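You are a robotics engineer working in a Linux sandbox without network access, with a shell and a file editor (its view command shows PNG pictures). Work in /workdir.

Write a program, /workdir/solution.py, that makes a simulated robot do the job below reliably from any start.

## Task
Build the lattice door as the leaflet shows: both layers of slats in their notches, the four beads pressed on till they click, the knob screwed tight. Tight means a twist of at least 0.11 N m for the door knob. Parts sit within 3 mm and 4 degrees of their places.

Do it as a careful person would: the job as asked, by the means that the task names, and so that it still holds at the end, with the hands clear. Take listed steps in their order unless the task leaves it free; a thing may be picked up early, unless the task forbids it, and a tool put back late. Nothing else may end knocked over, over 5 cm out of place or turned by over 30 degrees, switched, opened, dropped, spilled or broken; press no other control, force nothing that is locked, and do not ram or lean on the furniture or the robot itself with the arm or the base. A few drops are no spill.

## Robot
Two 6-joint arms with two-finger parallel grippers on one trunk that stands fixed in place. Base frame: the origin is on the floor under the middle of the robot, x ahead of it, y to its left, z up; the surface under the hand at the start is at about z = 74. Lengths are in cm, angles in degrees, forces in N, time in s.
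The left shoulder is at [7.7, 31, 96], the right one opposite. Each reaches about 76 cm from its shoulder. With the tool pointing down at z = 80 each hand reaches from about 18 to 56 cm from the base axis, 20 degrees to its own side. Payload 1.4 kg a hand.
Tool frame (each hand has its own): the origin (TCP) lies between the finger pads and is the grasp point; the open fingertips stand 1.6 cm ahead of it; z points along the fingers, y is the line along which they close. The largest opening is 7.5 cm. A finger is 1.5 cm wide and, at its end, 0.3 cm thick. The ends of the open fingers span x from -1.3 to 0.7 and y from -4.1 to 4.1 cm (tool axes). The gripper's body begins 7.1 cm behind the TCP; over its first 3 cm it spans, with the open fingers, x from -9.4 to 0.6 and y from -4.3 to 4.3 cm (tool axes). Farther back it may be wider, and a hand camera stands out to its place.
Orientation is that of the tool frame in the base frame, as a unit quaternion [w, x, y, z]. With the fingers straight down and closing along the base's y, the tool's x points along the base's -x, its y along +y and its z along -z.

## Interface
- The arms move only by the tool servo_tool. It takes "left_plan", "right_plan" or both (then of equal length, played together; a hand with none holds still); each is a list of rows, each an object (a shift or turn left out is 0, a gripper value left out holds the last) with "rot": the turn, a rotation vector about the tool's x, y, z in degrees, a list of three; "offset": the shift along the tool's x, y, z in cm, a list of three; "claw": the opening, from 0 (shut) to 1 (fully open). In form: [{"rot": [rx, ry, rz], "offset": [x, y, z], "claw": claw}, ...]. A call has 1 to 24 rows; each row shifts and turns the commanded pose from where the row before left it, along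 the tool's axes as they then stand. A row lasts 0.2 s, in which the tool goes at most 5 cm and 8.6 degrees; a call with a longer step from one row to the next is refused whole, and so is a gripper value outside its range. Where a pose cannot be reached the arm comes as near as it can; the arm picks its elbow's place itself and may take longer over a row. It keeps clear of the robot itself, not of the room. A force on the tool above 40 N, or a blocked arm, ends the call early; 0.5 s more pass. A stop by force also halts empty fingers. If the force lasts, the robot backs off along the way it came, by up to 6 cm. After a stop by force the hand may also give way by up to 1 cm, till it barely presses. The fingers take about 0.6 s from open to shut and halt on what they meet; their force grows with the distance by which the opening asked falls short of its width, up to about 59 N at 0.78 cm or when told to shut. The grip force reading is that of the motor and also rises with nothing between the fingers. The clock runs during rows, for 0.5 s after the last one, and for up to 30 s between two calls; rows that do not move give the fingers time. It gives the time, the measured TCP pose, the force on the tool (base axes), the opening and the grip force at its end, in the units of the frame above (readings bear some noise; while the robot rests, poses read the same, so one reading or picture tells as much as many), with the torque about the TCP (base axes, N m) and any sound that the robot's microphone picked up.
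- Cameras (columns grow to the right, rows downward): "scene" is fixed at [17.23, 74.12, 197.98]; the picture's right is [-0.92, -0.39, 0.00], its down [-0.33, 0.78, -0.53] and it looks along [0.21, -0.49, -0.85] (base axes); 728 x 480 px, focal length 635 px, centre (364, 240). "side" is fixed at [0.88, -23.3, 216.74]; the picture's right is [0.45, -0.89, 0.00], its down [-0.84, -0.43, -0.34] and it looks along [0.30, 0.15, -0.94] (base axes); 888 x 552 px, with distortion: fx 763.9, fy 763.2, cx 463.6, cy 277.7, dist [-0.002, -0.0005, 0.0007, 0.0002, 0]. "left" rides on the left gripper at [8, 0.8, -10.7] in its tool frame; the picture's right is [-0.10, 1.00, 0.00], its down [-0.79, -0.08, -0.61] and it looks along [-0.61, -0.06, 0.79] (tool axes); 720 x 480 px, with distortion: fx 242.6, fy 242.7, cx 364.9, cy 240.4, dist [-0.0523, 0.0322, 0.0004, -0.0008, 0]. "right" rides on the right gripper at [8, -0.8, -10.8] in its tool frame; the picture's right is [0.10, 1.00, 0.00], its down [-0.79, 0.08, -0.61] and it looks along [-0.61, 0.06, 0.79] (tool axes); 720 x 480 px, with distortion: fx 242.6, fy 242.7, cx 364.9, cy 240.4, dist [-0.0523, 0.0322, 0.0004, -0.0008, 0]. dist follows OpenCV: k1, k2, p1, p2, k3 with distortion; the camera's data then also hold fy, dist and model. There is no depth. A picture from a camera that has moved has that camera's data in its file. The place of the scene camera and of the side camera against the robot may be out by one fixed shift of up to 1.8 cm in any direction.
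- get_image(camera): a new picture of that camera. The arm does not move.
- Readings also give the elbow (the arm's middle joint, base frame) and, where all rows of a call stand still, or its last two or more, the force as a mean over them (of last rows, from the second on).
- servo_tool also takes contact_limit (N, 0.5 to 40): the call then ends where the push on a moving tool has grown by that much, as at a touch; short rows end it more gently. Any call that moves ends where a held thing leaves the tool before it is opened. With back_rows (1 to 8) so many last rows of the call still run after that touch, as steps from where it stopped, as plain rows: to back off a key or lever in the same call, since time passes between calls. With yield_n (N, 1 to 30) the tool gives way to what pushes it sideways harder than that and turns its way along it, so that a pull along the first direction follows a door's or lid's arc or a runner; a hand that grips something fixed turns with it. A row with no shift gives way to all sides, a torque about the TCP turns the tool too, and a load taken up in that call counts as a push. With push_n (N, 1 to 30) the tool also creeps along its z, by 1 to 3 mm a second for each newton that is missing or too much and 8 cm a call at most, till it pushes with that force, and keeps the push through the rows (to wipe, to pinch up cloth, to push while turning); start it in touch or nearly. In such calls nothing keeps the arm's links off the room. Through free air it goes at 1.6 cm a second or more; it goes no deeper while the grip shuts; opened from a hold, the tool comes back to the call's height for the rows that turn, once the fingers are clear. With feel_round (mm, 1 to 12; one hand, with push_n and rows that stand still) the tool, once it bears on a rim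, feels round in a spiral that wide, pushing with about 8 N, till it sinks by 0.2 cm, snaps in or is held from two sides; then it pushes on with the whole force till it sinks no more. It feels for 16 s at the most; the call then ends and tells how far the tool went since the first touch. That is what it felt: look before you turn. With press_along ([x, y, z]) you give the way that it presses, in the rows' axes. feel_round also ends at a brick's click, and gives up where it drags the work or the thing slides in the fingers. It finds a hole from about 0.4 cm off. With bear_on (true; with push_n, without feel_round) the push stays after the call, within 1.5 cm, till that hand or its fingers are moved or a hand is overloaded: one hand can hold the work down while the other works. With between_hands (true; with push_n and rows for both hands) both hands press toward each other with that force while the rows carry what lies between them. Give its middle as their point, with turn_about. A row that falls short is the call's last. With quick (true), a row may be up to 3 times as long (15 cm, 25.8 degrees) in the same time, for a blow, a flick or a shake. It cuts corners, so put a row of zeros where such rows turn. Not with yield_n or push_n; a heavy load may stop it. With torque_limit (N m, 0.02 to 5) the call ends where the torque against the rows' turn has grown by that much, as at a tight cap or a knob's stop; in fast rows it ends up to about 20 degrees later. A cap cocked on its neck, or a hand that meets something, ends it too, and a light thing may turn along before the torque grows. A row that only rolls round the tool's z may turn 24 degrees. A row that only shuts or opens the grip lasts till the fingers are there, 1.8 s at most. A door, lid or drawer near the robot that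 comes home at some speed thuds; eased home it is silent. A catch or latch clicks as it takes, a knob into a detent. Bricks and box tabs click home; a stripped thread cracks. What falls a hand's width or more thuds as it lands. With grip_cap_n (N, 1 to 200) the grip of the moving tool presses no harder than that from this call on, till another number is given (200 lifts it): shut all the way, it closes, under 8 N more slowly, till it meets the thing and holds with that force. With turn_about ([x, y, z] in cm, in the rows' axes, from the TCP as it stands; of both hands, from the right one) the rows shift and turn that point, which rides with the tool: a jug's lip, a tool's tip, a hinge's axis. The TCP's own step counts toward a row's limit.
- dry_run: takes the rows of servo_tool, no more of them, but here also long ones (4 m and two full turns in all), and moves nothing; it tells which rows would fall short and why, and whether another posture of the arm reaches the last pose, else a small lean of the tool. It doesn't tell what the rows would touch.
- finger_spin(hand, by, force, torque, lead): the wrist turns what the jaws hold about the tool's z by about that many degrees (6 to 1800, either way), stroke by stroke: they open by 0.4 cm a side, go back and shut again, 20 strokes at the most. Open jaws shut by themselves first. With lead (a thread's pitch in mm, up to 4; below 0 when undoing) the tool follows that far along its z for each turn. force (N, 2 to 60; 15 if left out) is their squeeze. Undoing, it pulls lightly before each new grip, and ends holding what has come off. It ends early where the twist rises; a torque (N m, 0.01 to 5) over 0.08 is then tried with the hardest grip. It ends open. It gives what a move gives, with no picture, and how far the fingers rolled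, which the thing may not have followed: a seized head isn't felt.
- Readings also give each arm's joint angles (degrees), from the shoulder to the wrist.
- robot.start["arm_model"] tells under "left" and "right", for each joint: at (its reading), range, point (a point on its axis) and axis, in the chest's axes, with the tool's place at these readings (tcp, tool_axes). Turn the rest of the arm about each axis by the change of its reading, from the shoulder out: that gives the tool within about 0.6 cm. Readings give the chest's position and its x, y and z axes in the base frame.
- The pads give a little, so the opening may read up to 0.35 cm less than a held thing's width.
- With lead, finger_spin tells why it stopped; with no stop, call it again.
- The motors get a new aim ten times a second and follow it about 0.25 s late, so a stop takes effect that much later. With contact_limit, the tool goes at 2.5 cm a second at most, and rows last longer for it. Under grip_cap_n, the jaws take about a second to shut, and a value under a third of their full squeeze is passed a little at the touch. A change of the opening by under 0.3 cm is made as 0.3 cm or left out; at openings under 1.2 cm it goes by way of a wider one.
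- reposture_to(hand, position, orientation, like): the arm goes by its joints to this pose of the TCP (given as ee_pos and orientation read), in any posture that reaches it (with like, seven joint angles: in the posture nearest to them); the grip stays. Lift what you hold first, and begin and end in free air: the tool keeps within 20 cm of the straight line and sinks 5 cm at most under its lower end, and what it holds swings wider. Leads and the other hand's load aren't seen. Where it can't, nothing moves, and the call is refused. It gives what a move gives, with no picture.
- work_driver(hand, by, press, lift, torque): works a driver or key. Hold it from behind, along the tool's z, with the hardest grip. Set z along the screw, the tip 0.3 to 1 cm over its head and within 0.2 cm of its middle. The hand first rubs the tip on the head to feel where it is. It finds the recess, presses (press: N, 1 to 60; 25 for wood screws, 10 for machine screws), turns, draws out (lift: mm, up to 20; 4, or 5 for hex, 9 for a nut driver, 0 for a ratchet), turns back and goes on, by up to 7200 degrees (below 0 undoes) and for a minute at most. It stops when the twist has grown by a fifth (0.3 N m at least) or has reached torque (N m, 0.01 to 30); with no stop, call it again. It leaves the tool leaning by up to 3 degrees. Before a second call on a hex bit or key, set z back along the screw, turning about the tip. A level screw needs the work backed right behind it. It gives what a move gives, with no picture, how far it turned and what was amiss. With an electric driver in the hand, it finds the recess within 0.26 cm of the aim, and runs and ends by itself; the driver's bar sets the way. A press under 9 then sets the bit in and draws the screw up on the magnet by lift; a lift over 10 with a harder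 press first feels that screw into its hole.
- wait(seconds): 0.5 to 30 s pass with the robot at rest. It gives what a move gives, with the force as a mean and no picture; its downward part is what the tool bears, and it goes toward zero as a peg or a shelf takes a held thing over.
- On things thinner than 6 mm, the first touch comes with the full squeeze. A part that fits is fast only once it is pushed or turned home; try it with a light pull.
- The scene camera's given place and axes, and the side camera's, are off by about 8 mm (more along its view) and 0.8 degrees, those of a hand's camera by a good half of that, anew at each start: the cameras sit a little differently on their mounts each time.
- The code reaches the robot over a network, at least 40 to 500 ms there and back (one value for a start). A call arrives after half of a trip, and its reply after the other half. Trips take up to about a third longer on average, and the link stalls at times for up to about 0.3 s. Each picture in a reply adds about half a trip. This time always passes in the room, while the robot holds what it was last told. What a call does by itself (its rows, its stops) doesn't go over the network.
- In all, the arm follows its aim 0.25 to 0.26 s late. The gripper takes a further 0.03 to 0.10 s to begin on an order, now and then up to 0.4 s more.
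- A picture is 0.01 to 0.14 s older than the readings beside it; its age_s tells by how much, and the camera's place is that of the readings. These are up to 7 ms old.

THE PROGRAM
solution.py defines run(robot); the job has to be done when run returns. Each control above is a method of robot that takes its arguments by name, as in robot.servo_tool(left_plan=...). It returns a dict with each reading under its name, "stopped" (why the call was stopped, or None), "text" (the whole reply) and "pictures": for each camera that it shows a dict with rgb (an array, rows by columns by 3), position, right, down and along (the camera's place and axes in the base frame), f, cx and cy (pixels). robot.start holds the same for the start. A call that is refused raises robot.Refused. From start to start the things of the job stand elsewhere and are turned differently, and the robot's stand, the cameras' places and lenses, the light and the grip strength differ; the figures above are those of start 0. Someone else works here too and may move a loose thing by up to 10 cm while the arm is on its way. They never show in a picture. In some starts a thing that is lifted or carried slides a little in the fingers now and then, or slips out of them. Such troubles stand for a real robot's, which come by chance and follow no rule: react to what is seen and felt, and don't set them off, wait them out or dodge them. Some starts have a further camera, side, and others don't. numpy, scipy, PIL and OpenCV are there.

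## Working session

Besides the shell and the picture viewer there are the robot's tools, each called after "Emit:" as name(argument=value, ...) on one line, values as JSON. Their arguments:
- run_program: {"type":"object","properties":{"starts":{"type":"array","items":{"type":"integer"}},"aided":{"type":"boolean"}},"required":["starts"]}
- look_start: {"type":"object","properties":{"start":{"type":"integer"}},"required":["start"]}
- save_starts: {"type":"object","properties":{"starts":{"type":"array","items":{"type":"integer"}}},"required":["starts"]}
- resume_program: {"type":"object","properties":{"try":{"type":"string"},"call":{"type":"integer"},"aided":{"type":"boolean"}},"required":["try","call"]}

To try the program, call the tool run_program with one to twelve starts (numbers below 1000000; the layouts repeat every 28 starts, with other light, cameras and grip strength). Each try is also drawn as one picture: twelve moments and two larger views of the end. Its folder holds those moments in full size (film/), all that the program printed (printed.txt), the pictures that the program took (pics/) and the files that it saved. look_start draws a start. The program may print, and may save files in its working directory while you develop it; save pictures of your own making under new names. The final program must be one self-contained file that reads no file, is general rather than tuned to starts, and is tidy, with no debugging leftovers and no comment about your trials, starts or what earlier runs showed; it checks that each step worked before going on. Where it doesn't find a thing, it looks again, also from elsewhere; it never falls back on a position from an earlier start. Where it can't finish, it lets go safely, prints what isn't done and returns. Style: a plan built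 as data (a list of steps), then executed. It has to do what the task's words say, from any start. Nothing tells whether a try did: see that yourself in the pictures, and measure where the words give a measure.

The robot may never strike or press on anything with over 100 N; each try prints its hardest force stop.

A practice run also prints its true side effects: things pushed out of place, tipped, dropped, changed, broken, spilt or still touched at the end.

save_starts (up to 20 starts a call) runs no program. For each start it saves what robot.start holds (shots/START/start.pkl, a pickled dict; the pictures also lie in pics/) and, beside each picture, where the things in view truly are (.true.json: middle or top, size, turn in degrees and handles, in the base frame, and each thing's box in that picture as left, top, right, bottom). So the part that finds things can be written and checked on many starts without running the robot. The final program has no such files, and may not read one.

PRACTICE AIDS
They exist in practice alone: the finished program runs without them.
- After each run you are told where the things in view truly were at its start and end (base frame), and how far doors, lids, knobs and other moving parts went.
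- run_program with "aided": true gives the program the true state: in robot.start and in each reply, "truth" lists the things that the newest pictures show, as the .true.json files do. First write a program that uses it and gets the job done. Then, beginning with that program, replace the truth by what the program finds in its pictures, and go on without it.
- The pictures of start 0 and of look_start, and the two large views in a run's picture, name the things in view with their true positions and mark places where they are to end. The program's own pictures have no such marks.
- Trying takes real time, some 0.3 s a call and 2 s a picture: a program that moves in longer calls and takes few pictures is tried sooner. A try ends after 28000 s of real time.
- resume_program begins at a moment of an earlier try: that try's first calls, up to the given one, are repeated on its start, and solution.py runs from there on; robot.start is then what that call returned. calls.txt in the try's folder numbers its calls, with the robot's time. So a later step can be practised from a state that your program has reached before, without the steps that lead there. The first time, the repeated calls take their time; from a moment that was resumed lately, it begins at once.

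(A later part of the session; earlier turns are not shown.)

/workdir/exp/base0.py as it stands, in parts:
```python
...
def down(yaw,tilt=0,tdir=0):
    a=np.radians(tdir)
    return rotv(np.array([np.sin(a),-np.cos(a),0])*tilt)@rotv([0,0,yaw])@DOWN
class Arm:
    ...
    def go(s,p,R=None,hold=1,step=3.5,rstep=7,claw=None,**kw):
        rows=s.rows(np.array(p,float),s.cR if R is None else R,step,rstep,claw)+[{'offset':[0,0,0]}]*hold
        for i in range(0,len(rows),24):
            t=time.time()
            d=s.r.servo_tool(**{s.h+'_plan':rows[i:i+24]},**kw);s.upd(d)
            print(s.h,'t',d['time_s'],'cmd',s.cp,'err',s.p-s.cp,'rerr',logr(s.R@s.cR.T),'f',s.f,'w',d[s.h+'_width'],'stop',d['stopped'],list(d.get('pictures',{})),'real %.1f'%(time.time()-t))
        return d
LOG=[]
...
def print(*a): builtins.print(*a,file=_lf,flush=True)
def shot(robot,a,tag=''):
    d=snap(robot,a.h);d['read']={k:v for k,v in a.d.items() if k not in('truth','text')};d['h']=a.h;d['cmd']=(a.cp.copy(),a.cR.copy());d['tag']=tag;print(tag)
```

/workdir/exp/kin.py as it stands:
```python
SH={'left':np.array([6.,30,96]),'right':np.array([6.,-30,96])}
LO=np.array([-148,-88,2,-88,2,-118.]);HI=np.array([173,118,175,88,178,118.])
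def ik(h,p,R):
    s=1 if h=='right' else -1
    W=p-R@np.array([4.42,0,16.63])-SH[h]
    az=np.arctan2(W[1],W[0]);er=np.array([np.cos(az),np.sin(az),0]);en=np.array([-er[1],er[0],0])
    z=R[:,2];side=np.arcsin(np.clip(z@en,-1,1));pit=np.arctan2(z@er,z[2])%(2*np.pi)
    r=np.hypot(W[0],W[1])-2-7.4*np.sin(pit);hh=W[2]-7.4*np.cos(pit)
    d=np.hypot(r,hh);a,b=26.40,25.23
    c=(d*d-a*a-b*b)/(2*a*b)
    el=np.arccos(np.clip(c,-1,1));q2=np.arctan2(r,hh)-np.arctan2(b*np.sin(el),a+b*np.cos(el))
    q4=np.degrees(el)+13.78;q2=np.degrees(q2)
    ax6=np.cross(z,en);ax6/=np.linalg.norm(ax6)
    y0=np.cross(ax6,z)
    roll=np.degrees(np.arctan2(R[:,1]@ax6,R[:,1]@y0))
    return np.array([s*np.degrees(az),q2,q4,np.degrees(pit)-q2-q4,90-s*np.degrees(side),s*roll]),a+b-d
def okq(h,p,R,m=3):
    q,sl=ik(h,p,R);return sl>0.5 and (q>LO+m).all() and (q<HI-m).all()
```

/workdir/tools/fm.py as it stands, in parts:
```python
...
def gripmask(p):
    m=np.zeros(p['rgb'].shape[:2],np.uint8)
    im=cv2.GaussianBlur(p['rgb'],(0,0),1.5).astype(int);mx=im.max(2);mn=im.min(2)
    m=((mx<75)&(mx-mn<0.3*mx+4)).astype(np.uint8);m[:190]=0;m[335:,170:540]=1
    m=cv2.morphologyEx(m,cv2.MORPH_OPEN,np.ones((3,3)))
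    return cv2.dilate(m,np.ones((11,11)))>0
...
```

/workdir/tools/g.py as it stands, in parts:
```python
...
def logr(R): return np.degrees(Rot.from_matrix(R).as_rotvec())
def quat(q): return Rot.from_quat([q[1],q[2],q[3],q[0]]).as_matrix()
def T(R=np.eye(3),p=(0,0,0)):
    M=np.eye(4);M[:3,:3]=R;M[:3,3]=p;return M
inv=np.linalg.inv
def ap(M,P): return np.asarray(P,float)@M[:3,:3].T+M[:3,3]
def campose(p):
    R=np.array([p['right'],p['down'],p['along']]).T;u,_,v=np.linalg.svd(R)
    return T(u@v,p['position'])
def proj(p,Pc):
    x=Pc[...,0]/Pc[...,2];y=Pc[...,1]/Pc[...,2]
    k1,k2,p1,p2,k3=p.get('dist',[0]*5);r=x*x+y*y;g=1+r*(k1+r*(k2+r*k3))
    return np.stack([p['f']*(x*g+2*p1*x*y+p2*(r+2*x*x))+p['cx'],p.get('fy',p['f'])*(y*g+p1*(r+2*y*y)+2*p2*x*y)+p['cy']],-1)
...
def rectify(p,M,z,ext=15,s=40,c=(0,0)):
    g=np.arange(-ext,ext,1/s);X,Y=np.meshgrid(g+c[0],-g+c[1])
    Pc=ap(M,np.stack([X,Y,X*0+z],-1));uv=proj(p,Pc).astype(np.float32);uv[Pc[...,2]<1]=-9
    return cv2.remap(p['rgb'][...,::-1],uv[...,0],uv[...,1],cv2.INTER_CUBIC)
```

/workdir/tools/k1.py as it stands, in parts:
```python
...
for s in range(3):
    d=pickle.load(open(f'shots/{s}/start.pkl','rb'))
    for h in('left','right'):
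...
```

View /workdir/v/a.png

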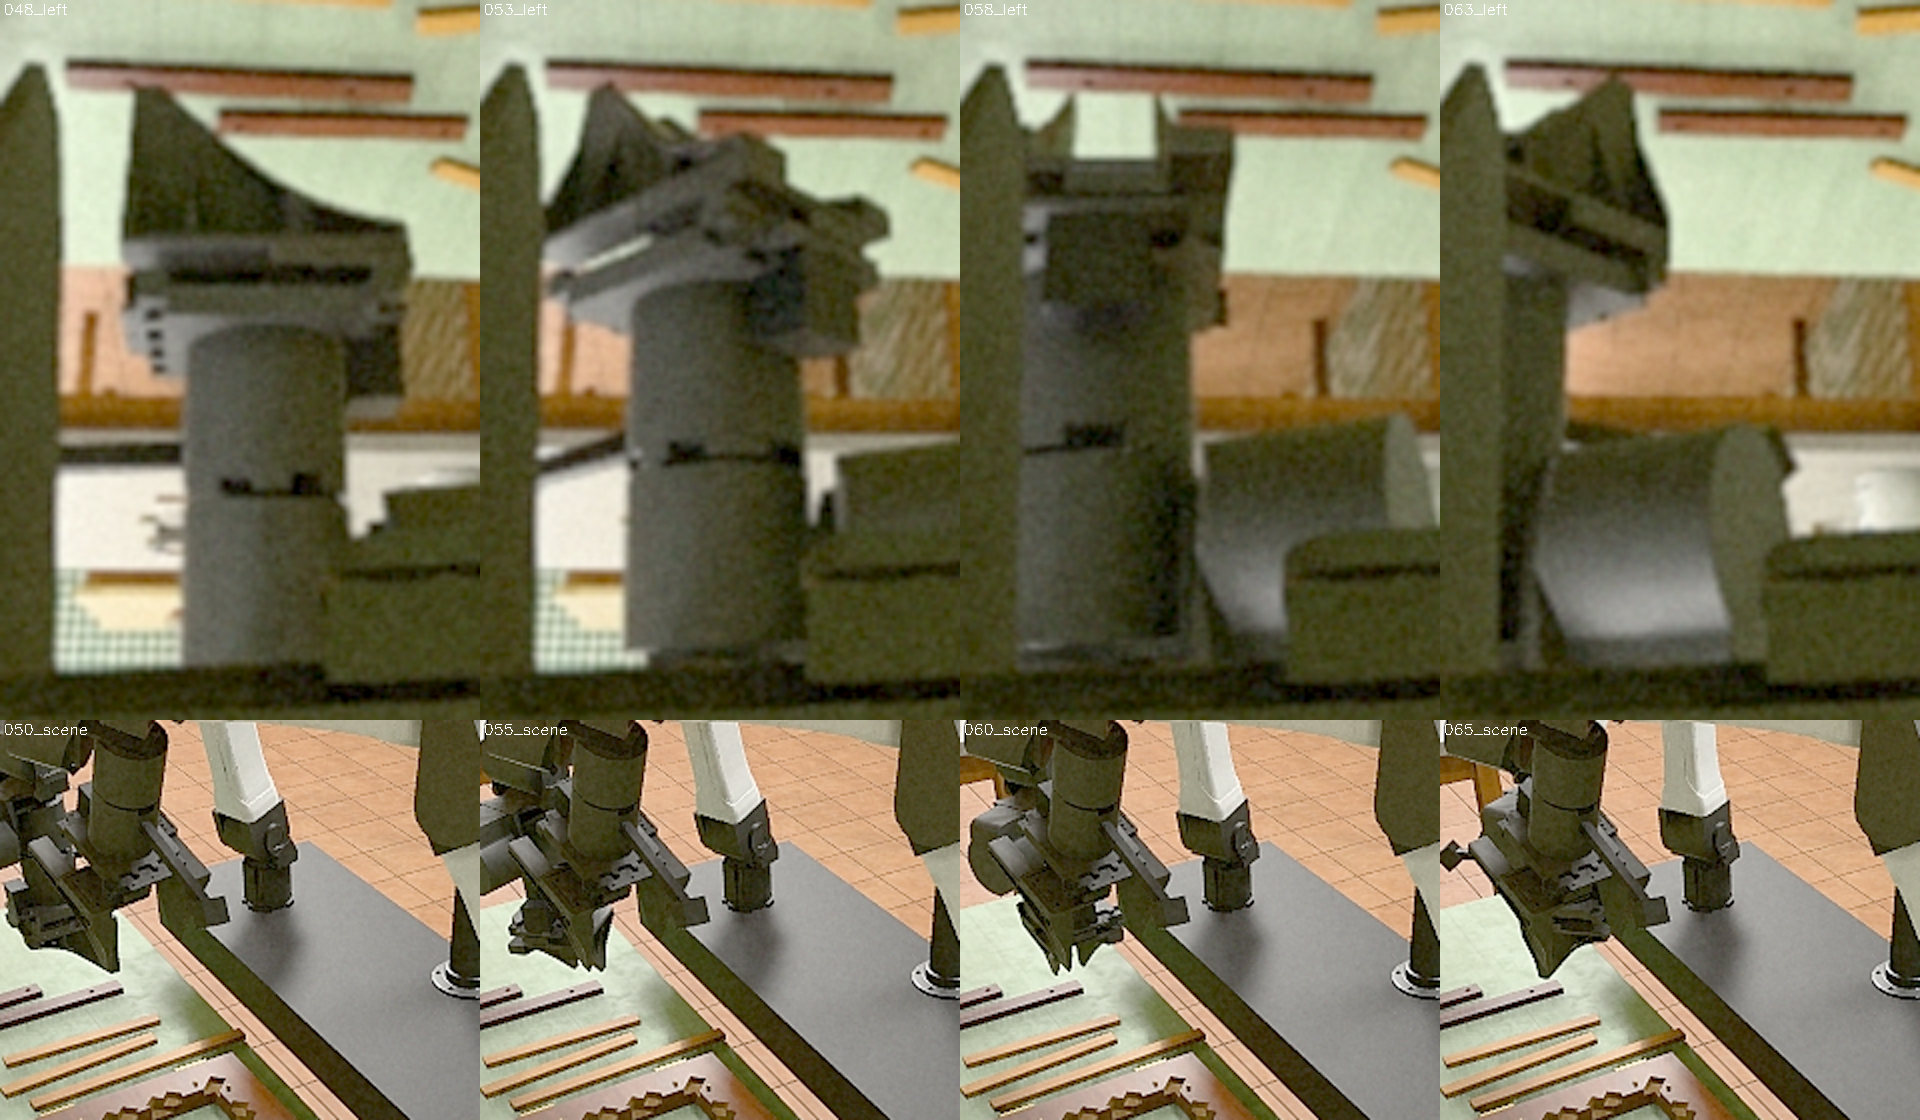

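```bash
cd /workdir; cat > exp/e4.py <<'E'
def run(robot):
    LOG.append(robot.start)
    L=Arm(robot,'left');R=Arm(robot,'right')
    L.go([28,45,94],down(30))
    R.go([40,-15,88],down(30,15,30),claw=0)
    R.go([48,-4.4,82],down(30,15,30));shot(robot,R)
    R.go([48,-4.4,76.6])
    for i in range(6):
        R.go(R.cp+[-2.5,0,0],step=.6,hold=2);print(R.d['right_mean force'])
    R.go(R.cp+[2,0,0]);R.go(R.cp+[0,0,10]);shot(robot,R)
E
cat exp/base0.py exp/kin.py exp/e4.py > solution.py
cat > tools/tab.py <<'E'
from g import *
tiles=[]
for s in range(28):
    d=pickle.load(open(f'shots/{s}/start.pkl','rb'));p=d['pictures']['side']
    S=2.2;X,Y=np.meshgrid(np.arange(115,5,-1/S),np.arange(100,-100,-1/S),indexing='ij')
    uv=proj(p,ap(inv(campose(p)),np.stack([X,Y,X*0+74],-1))).astype(np.float32)
    im=cv2.remap(p['rgb'][...,::-1],uv[...,0],uv[...,1],cv2.INTER_LINEAR)
    for x in (20,30,70,80): cv2.line(im,(0,int((115-x)*S)),(im.shape[1],int((115-x)*S)),(255,255,0),1)
    cv2.putText(im,str(s),(5,20),0,0.7,(255,255,255),2);tiles.append(im)
cv2.imwrite('v/a.png',np.vstack([np.hstack(tiles[i*4:i*4+4]) for i in range(7)]))
E
python3 tools/tab.py
```

```text
(no output)
```

Emit:
run_program(starts=[8], aided=true)

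```text
start 8: the program ran to its end; ended at 24 s after 14 calls; force stops 0; side effects: none; picture: runs/007_start8/film.png
truly, at the start (base frame, cm): door frame middle [54.2, -4.4, 75.8], turned -89.0 degrees; long slat middle [56.0, 15.2, 74.4], turned -1.0 degrees; medium slat middle [50.0, 19.7, 74.4], turned 2.0 degrees; medium slat middle [54.0, 23.5, 74.4], turned 0.0 degrees; short slat middle [36.7, 27.9, 74.4], turned -94.0 degrees; short slat middle [73.7, 24.8, 74.4], turned 31.0 degrees; long slat middle [54.0, -22.4, 74.4], turned -2.0 degrees; medium slat middle [50.1, -28.9, 74.4], turned -4.0 degrees; medium slat middle [43.7, -33.7, 74.4], turned -3.0 degrees; short slat middle [46.5, -41.0, 74.4], turned 3.0 degrees; short slat middle [67.2, -38.5, 74.4], turned -18.0 degrees; long bead middle [53.0, 33.0, 74.5], turned 0.0 degrees; short bead middle [42.6, 45.9, 74.5], turned -81.0 degrees; long bead middle [49.4, -47.4, 74.5], turned -173.0 degrees; short bead middle [50.3, -60.1, 74.5], turned -58.0 degrees; door knob middle [56.2, 37.5, 75.2], turned -61.0 degrees
truly, at the end (base frame, cm): door frame middle [47.0, -4.5, 75.8], turned -87.0 degrees; long slat middle [56.0, 15.2, 74.4], turned -1.0 degrees; medium slat middle [50.0, 19.7, 74.4], turned 2.0 degrees; medium slat middle [54.0, 23.5, 74.4], turned 0.0 degrees; short slat middle [36.7, 27.9, 74.4], turned -94.0 degrees; short slat middle [73.7, 24.8, 74.4], turned 31.0 degrees; long slat middle [54.0, -22.4, 74.4], turned -2.0 degrees; medium slat middle [50.1, -28.9, 74.4], turned -4.0 degrees; medium slat middle [43.7, -33.7, 74.4], turned -3.0 degrees; short slat middle [46.5, -41.0, 74.4], turned 3.0 degrees; short slat middle [67.2, -38.5, 74.4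], turned -18.0 degrees; long bead middle [53.0, 33.0, 74.5], turned 0.0 degrees; short bead middle [42.6, 45.9, 74.5], turned -81.0 degrees; long bead middle [49.4, -47.4, 74.5], turned -173.0 degrees; short bead middle [50.3, -60.1, 74.5], turned -58.0 degrees; door knob middle [56.2, 37.5, 75.2], turned -61.0 degrees
```

```bash
cd /workdir; D=$(ls -d runs/*|tail -1); grep -v ^pic $D/log.txt | cut -c1-170 | tail -18
```

```text
right t 7.3 cmd [48.  -4.4 82. ] err [-0.29 -0.    0.31] rerr [ 0.14  0.05 -0.06] f [-2.2 -1.4  0. ] w 0.0 stop None [] real 2.0

right t 8.7 cmd [48.  -4.4 76.6] err [-0.11  0.09  0.41] rerr [ 0.15  0.06 -0.17] f [-2.  -0.3  0.6] w 0.0 stop None [] real 1.2
right t 10.7 cmd [45.5 -4.4 76.6] err [ 0.63  0.05 -0.13] rerr [ 0.19 -0.89 -0.31] f [ 2.1  1.  -1.4] w 0.0 stop None [] real 2.2
[5.53, 2.0, -1.52]
right t 12.8 cmd [43.  -4.4 76.6] err [1.82 0.15 0.35] rerr [ 0.65 -3.76 -0.69] f [ 5.2  0.8 -1.8] w 0.0 stop None [] real 2.7
[7.17, 2.15, -1.22]
right t 14.8 cmd [40.5 -4.4 76.6] err [2.55 0.35 0.85] rerr [ 0.89 -5.49 -0.83] f [ 4.4 -0.9  0.7] w 0.0 stop None [] real 2.3
[5.81, 0.79, 0.51]
right t 16.8 cmd [38.  -4.4 76.6] err [3.27 0.66 1.23] rerr [ 1.61 -6.74 -0.99] f [4.6 0.6 1.7] w 0.0 stop None [] real 2.4
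[5.92, 1.25, 0.98]
right t 18.8 cmd [35.5 -4.4 76.6] err [2.69 1.71 1.18] rerr [ 3.45 -5.91 -0.25] f [3.2 1.8 0.5] w 0.0 stop None [] real 3.1
[4.84, 2.7, 0.52]
right t 20.9 cmd [33.  -4.4 76.6] err [3.41 1.48 1.33] rerr [ 3.2  -7.27 -1.04] f [4.9 0.9 1.4] w 0.0 stop None [] real 2.6
[5.97, 1.86, 1.13]
right t 21.9 cmd [35.  -4.4 76.6] err [1.79 1.39 1.2 ] rerr [ 2.9  -4.38 -0.16] f [-1.3  0.   2.5] w 0.0 stop None [] real 1.6
right t 23.3 cmd [35.  -4.4 86.6] err [-0.09 -0.27 -0.21] rerr [-0.5  -0.24 -0.04] f [-0.2 -0.3 -0.8] w 0.0 stop None [] real 1.5
```

View /workdir/v/a.png

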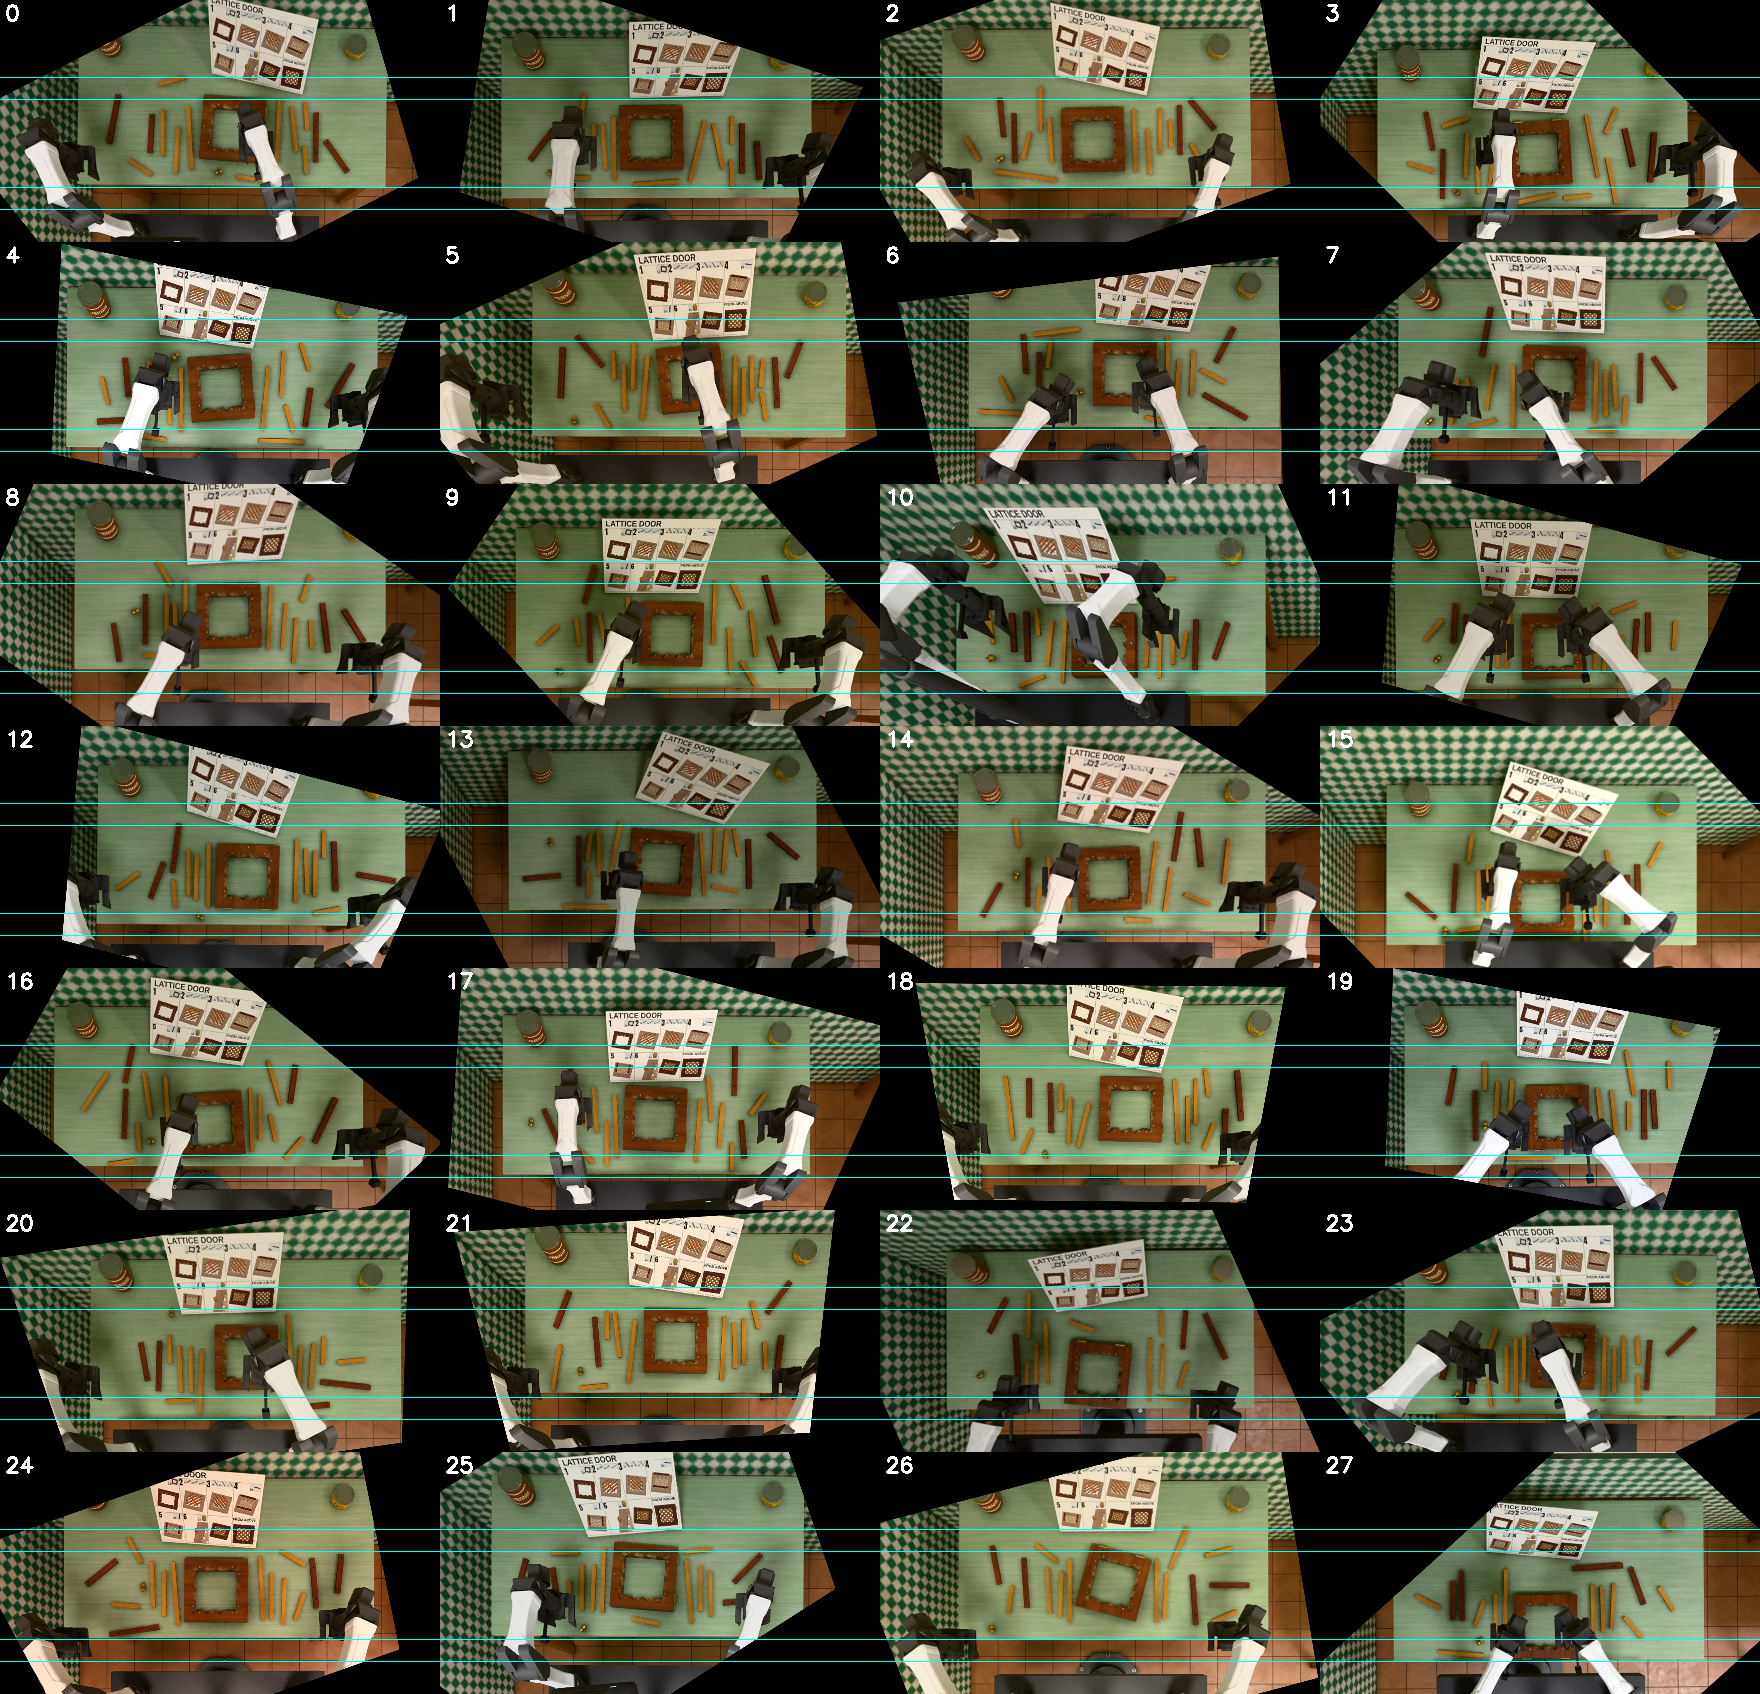

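```bash
cd /workdir; cat > tools/m1.py <<'E'
from fm import *
out,m=pickle.load(open('v/fits3_1.6.pkl','rb'))
def side(c,ext=1.2,s=100,zr=(2.2,3.8),top=8):
    r=[]
    for o in out:
        eye=inv(o['M'])[:3,3];d=eye-[*c,3];Pc=ap(o['M'],[*c,3]);uv=proj(o['p'],Pc)
        if Pc[2]<3 or not(20<uv[0]<700 and 15<uv[1]<210):continue
        el=np.degrees(np.arctan2(d[2],np.hypot(*d[:2])))
        if el>50:continue
        t=np.array([-d[1],d[0],0])/np.hypot(*d[:2])
        A,Z=np.meshgrid(np.arange(-ext,ext,1/s),np.arange(zr[1],zr[0],-1/s))
        P=np.array([*c,0])+A[...,None]*t+Z[...,None]*[0,0,1]
        uv=proj(o['p'],ap(o['M'],P)).astype(np.float32)
        im=cv2.remap(o['p']['rgb'][...,::-1],uv[...,0],uv[...,1],cv2.INTER_CUBIC)
        for z in(2.6,3.5):im[int((zr[1]-z)*s),::4]=255
        im[::4,int(ext*s)]=255
        cv2.putText(im,'%.0f %.0f'%(el,np.degrees(np.arctan2(d[1],d[0]))),(2,12),0,.4,(255,255,255))
        r.append((np.linalg.norm(d),im))
    r.sort(key=lambda x:x[0]);r=[x[1] for x in r[:top]]
    return np.hstack(r+[r[0]*0]*(top-len(r)))
rows=[side(c) for c in((-12.8,0),(-10,7),(-10,-7),(7,10),(-7,-10),(10,7))]
def avg(z,s=30):
    st=[]
    for o in out:
        eye=inv(o['M'])[:3,3]
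        im=rectify(dict(o['p'],rgb=np.where(gripmask(o['p'])[...,None],0,o['p']['rgb']).astype(np.uint8)),o['M'],z,16,s).astype(np.float32);im[im.sum(2)<10]=np.nan;st.append(im.astype(np.float16))
    return np.nan_to_num(np.nanmedian(np.array(st[::2]),0)).astype(np.uint8)
cv2.imwrite('v/a.png',np.vstack(rows+[np.hstack([avg(2.6),avg(3.4)])[:, :1920]]))
E
python3 tools/m1.py 2>&1 | grep -v Warn
```

```text
(no output)
```

View /workdir/v/a.png

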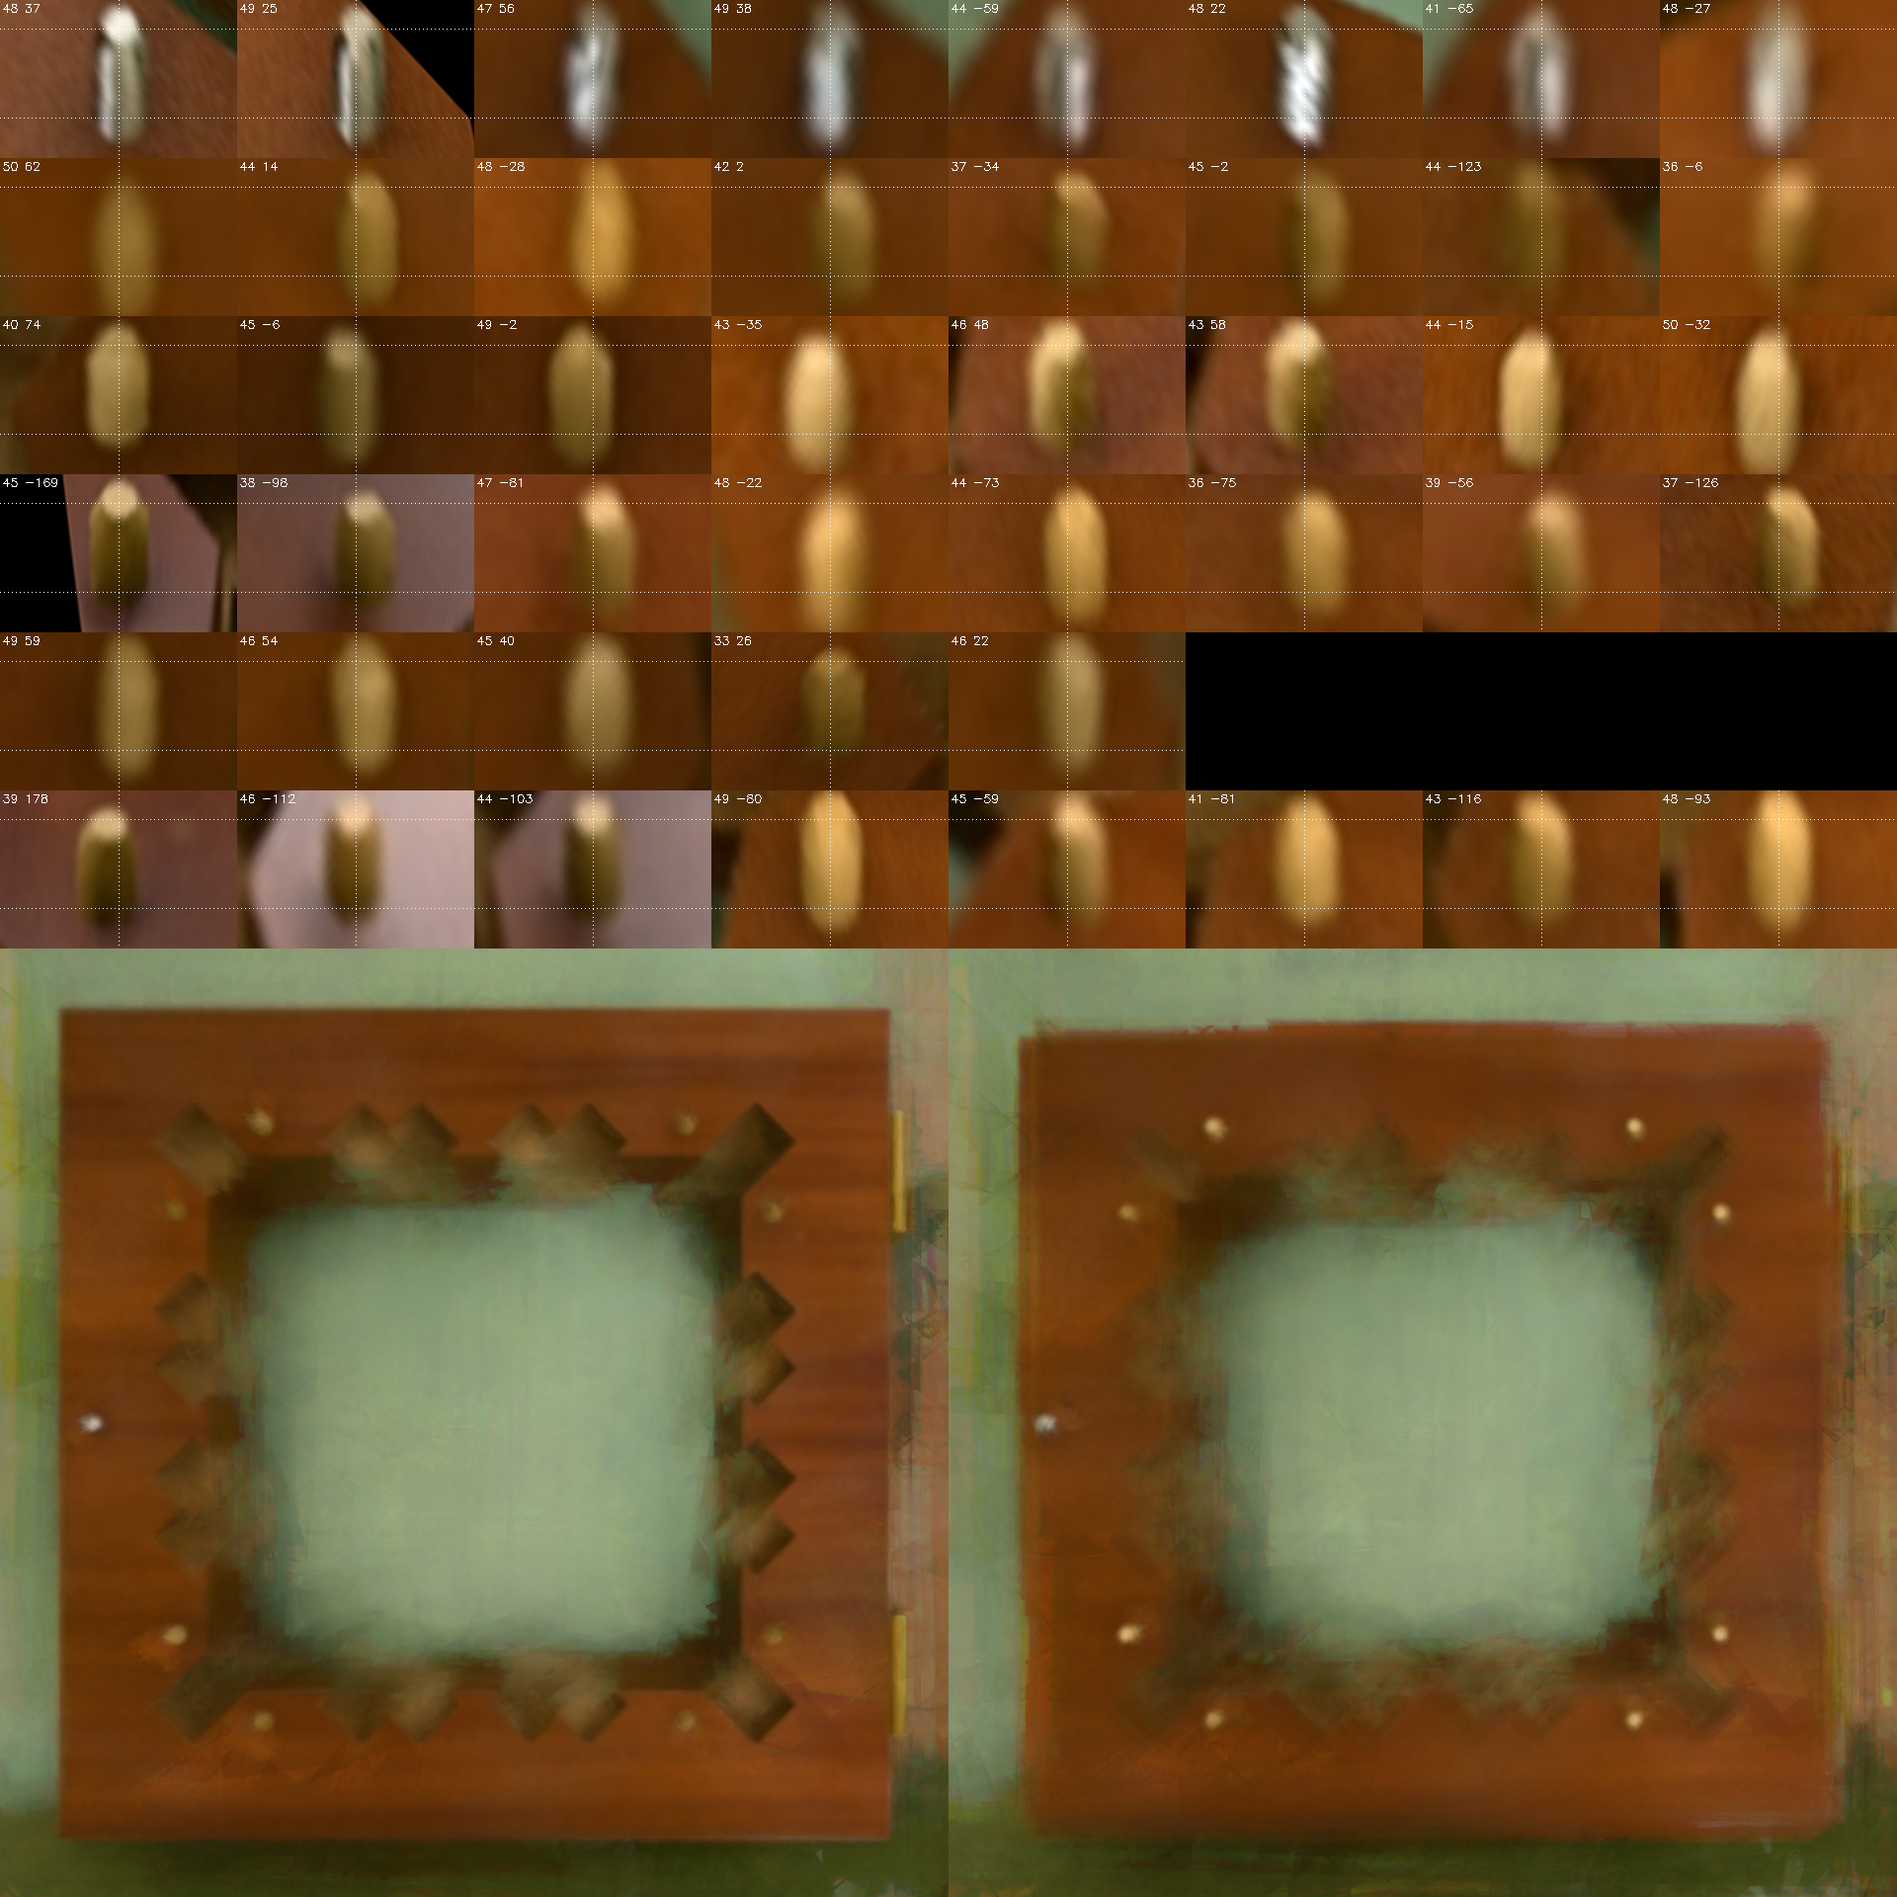

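```bash
cd /workdir; cat > tools/m2.py <<'E'
from g import *
acc={k:[] for k in('in+','in-','face')};Xs={'left':[],'right':[]}
s=80
for st in range(28):
    d=pickle.load(open(f'shots/{st}/start.pkl','rb'))
    for h in('left','right'):
        p=d['pictures'][h];tool=T(quat(d[h+'_orientation']),d[h+'_ee_pos']);X=inv(tool)@campose(p);Xs[h].append(X)
        if st<4:print(h,p['f'],p['fy'],p['cx'],p['cy'],p['dist'],X[:3,3],logr(X[:3,:3]))
        def rm(P):
            uv=proj(p,ap(inv(X),P)).astype(np.float32);return cv2.remap(p['rgb'][...,::-1],uv[...,0],uv[...,1],cv2.INTER_LINEAR)
        A,Z=np.meshgrid(np.arange(-8,2,1/s),np.arange(2.5,-7,-1/s))
        acc['in+'].append(rm(np.stack([A,A*0+3.75,Z],-1))[::2,::2]);acc['in-'].append(rm(np.stack([A,A*0-3.75,Z],-1))[::2,::2])
        A,Z=np.meshgrid(np.arange(-8,8,1/s),np.arange(2.5,-7,-1/s))
        acc['face'].append(rm(np.stack([A*0+.6,A,Z],-1))[::2,::2])
for h in Xs:
    X=np.array(Xs[h]);print(h,X[:,:3,3].mean(0),X[:,:3,3].std(0),np.degrees(Rot.from_matrix(X[:,:3,:3]).mean().as_rotvec()),np.array([logr(x[:3,:3]) for x in X]).std(0))
def fin(k,x0):
    im=cv2.resize((255*(np.median(acc[k],0)/255)**.55).astype(np.uint8),None,fx=2,fy=2)
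    for z in range(-6,3):im[int((2.5-z)*s),::3]=255 if z else (0,0,255)
    for x in range(x0+1,x0+im.shape[1]//s):im[::3,int((x-x0)*s)]=255 if x else (0,0,255)
    return im
a=np.hstack([fin('in+',-8),fin('in-',-8)]);b=fin('face',-8)
cv2.imwrite('v/a.png',np.vstack([a,np.pad(b,((0,0),(0,a.shape[1]-b.shape[1]),(0,0)))]))
E
python3 tools/m2.py
```

```text
left 242.6 242.7 364.9 240.4 [-0.05  0.03  0.   -0.    0.  ] [  8.11   0.8  -10.67] [-28.54 -31.36  91.85]
right 242.6 242.7 364.9 240.4 [-0.05  0.03  0.   -0.    0.  ] [  7.96  -0.76 -10.8 ] [-30.54 -27.69  81.18]
left 242.6 242.7 364.9 240.4 [-0.05  0.03  0.   -0.    0.  ] [  8.05   0.85 -10.74] [-28.32 -31.39  91.81]
right 242.6 242.7 364.9 240.4 [-0.05  0.03  0.   -0.    0.  ] [  7.98  -0.72 -10.81] [-30.35 -27.75  81.1 ]
left 242.6 242.7 364.9 240.4 [-0.05  0.03  0.   -0.    0.  ] [  7.92   0.77 -10.71] [-28.34 -31.36  91.68]
right 242.6 242.7 364.9 240.4 [-0.05  0.03  0.   -0.    0.  ] [  7.99  -0.78 -10.8 ] [-30.42 -27.69  80.98]
left 242.6 242.7 364.9 240.4 [-0.05  0.03  0.   -0.    0.  ] [  7.96   0.85 -10.73] [-28.44 -31.38  91.81]
right 242.6 242.7 364.9 240.4 [-0.05  0.03  0.   -0.    0.  ] [  8.    -0.79 -10.8 ] [-30.7  -27.65  81.14]
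left [  7.98   0.78 -10.72] [0.06 0.05 0.02] [-28.46 -31.35  91.77] [0.07 0.08 0.06]
right [  7.98  -0.78 -10.8 ] [0.02 0.02 0.01] [-30.55 -27.72  81.09] [0.07 0.07 0.06]
```

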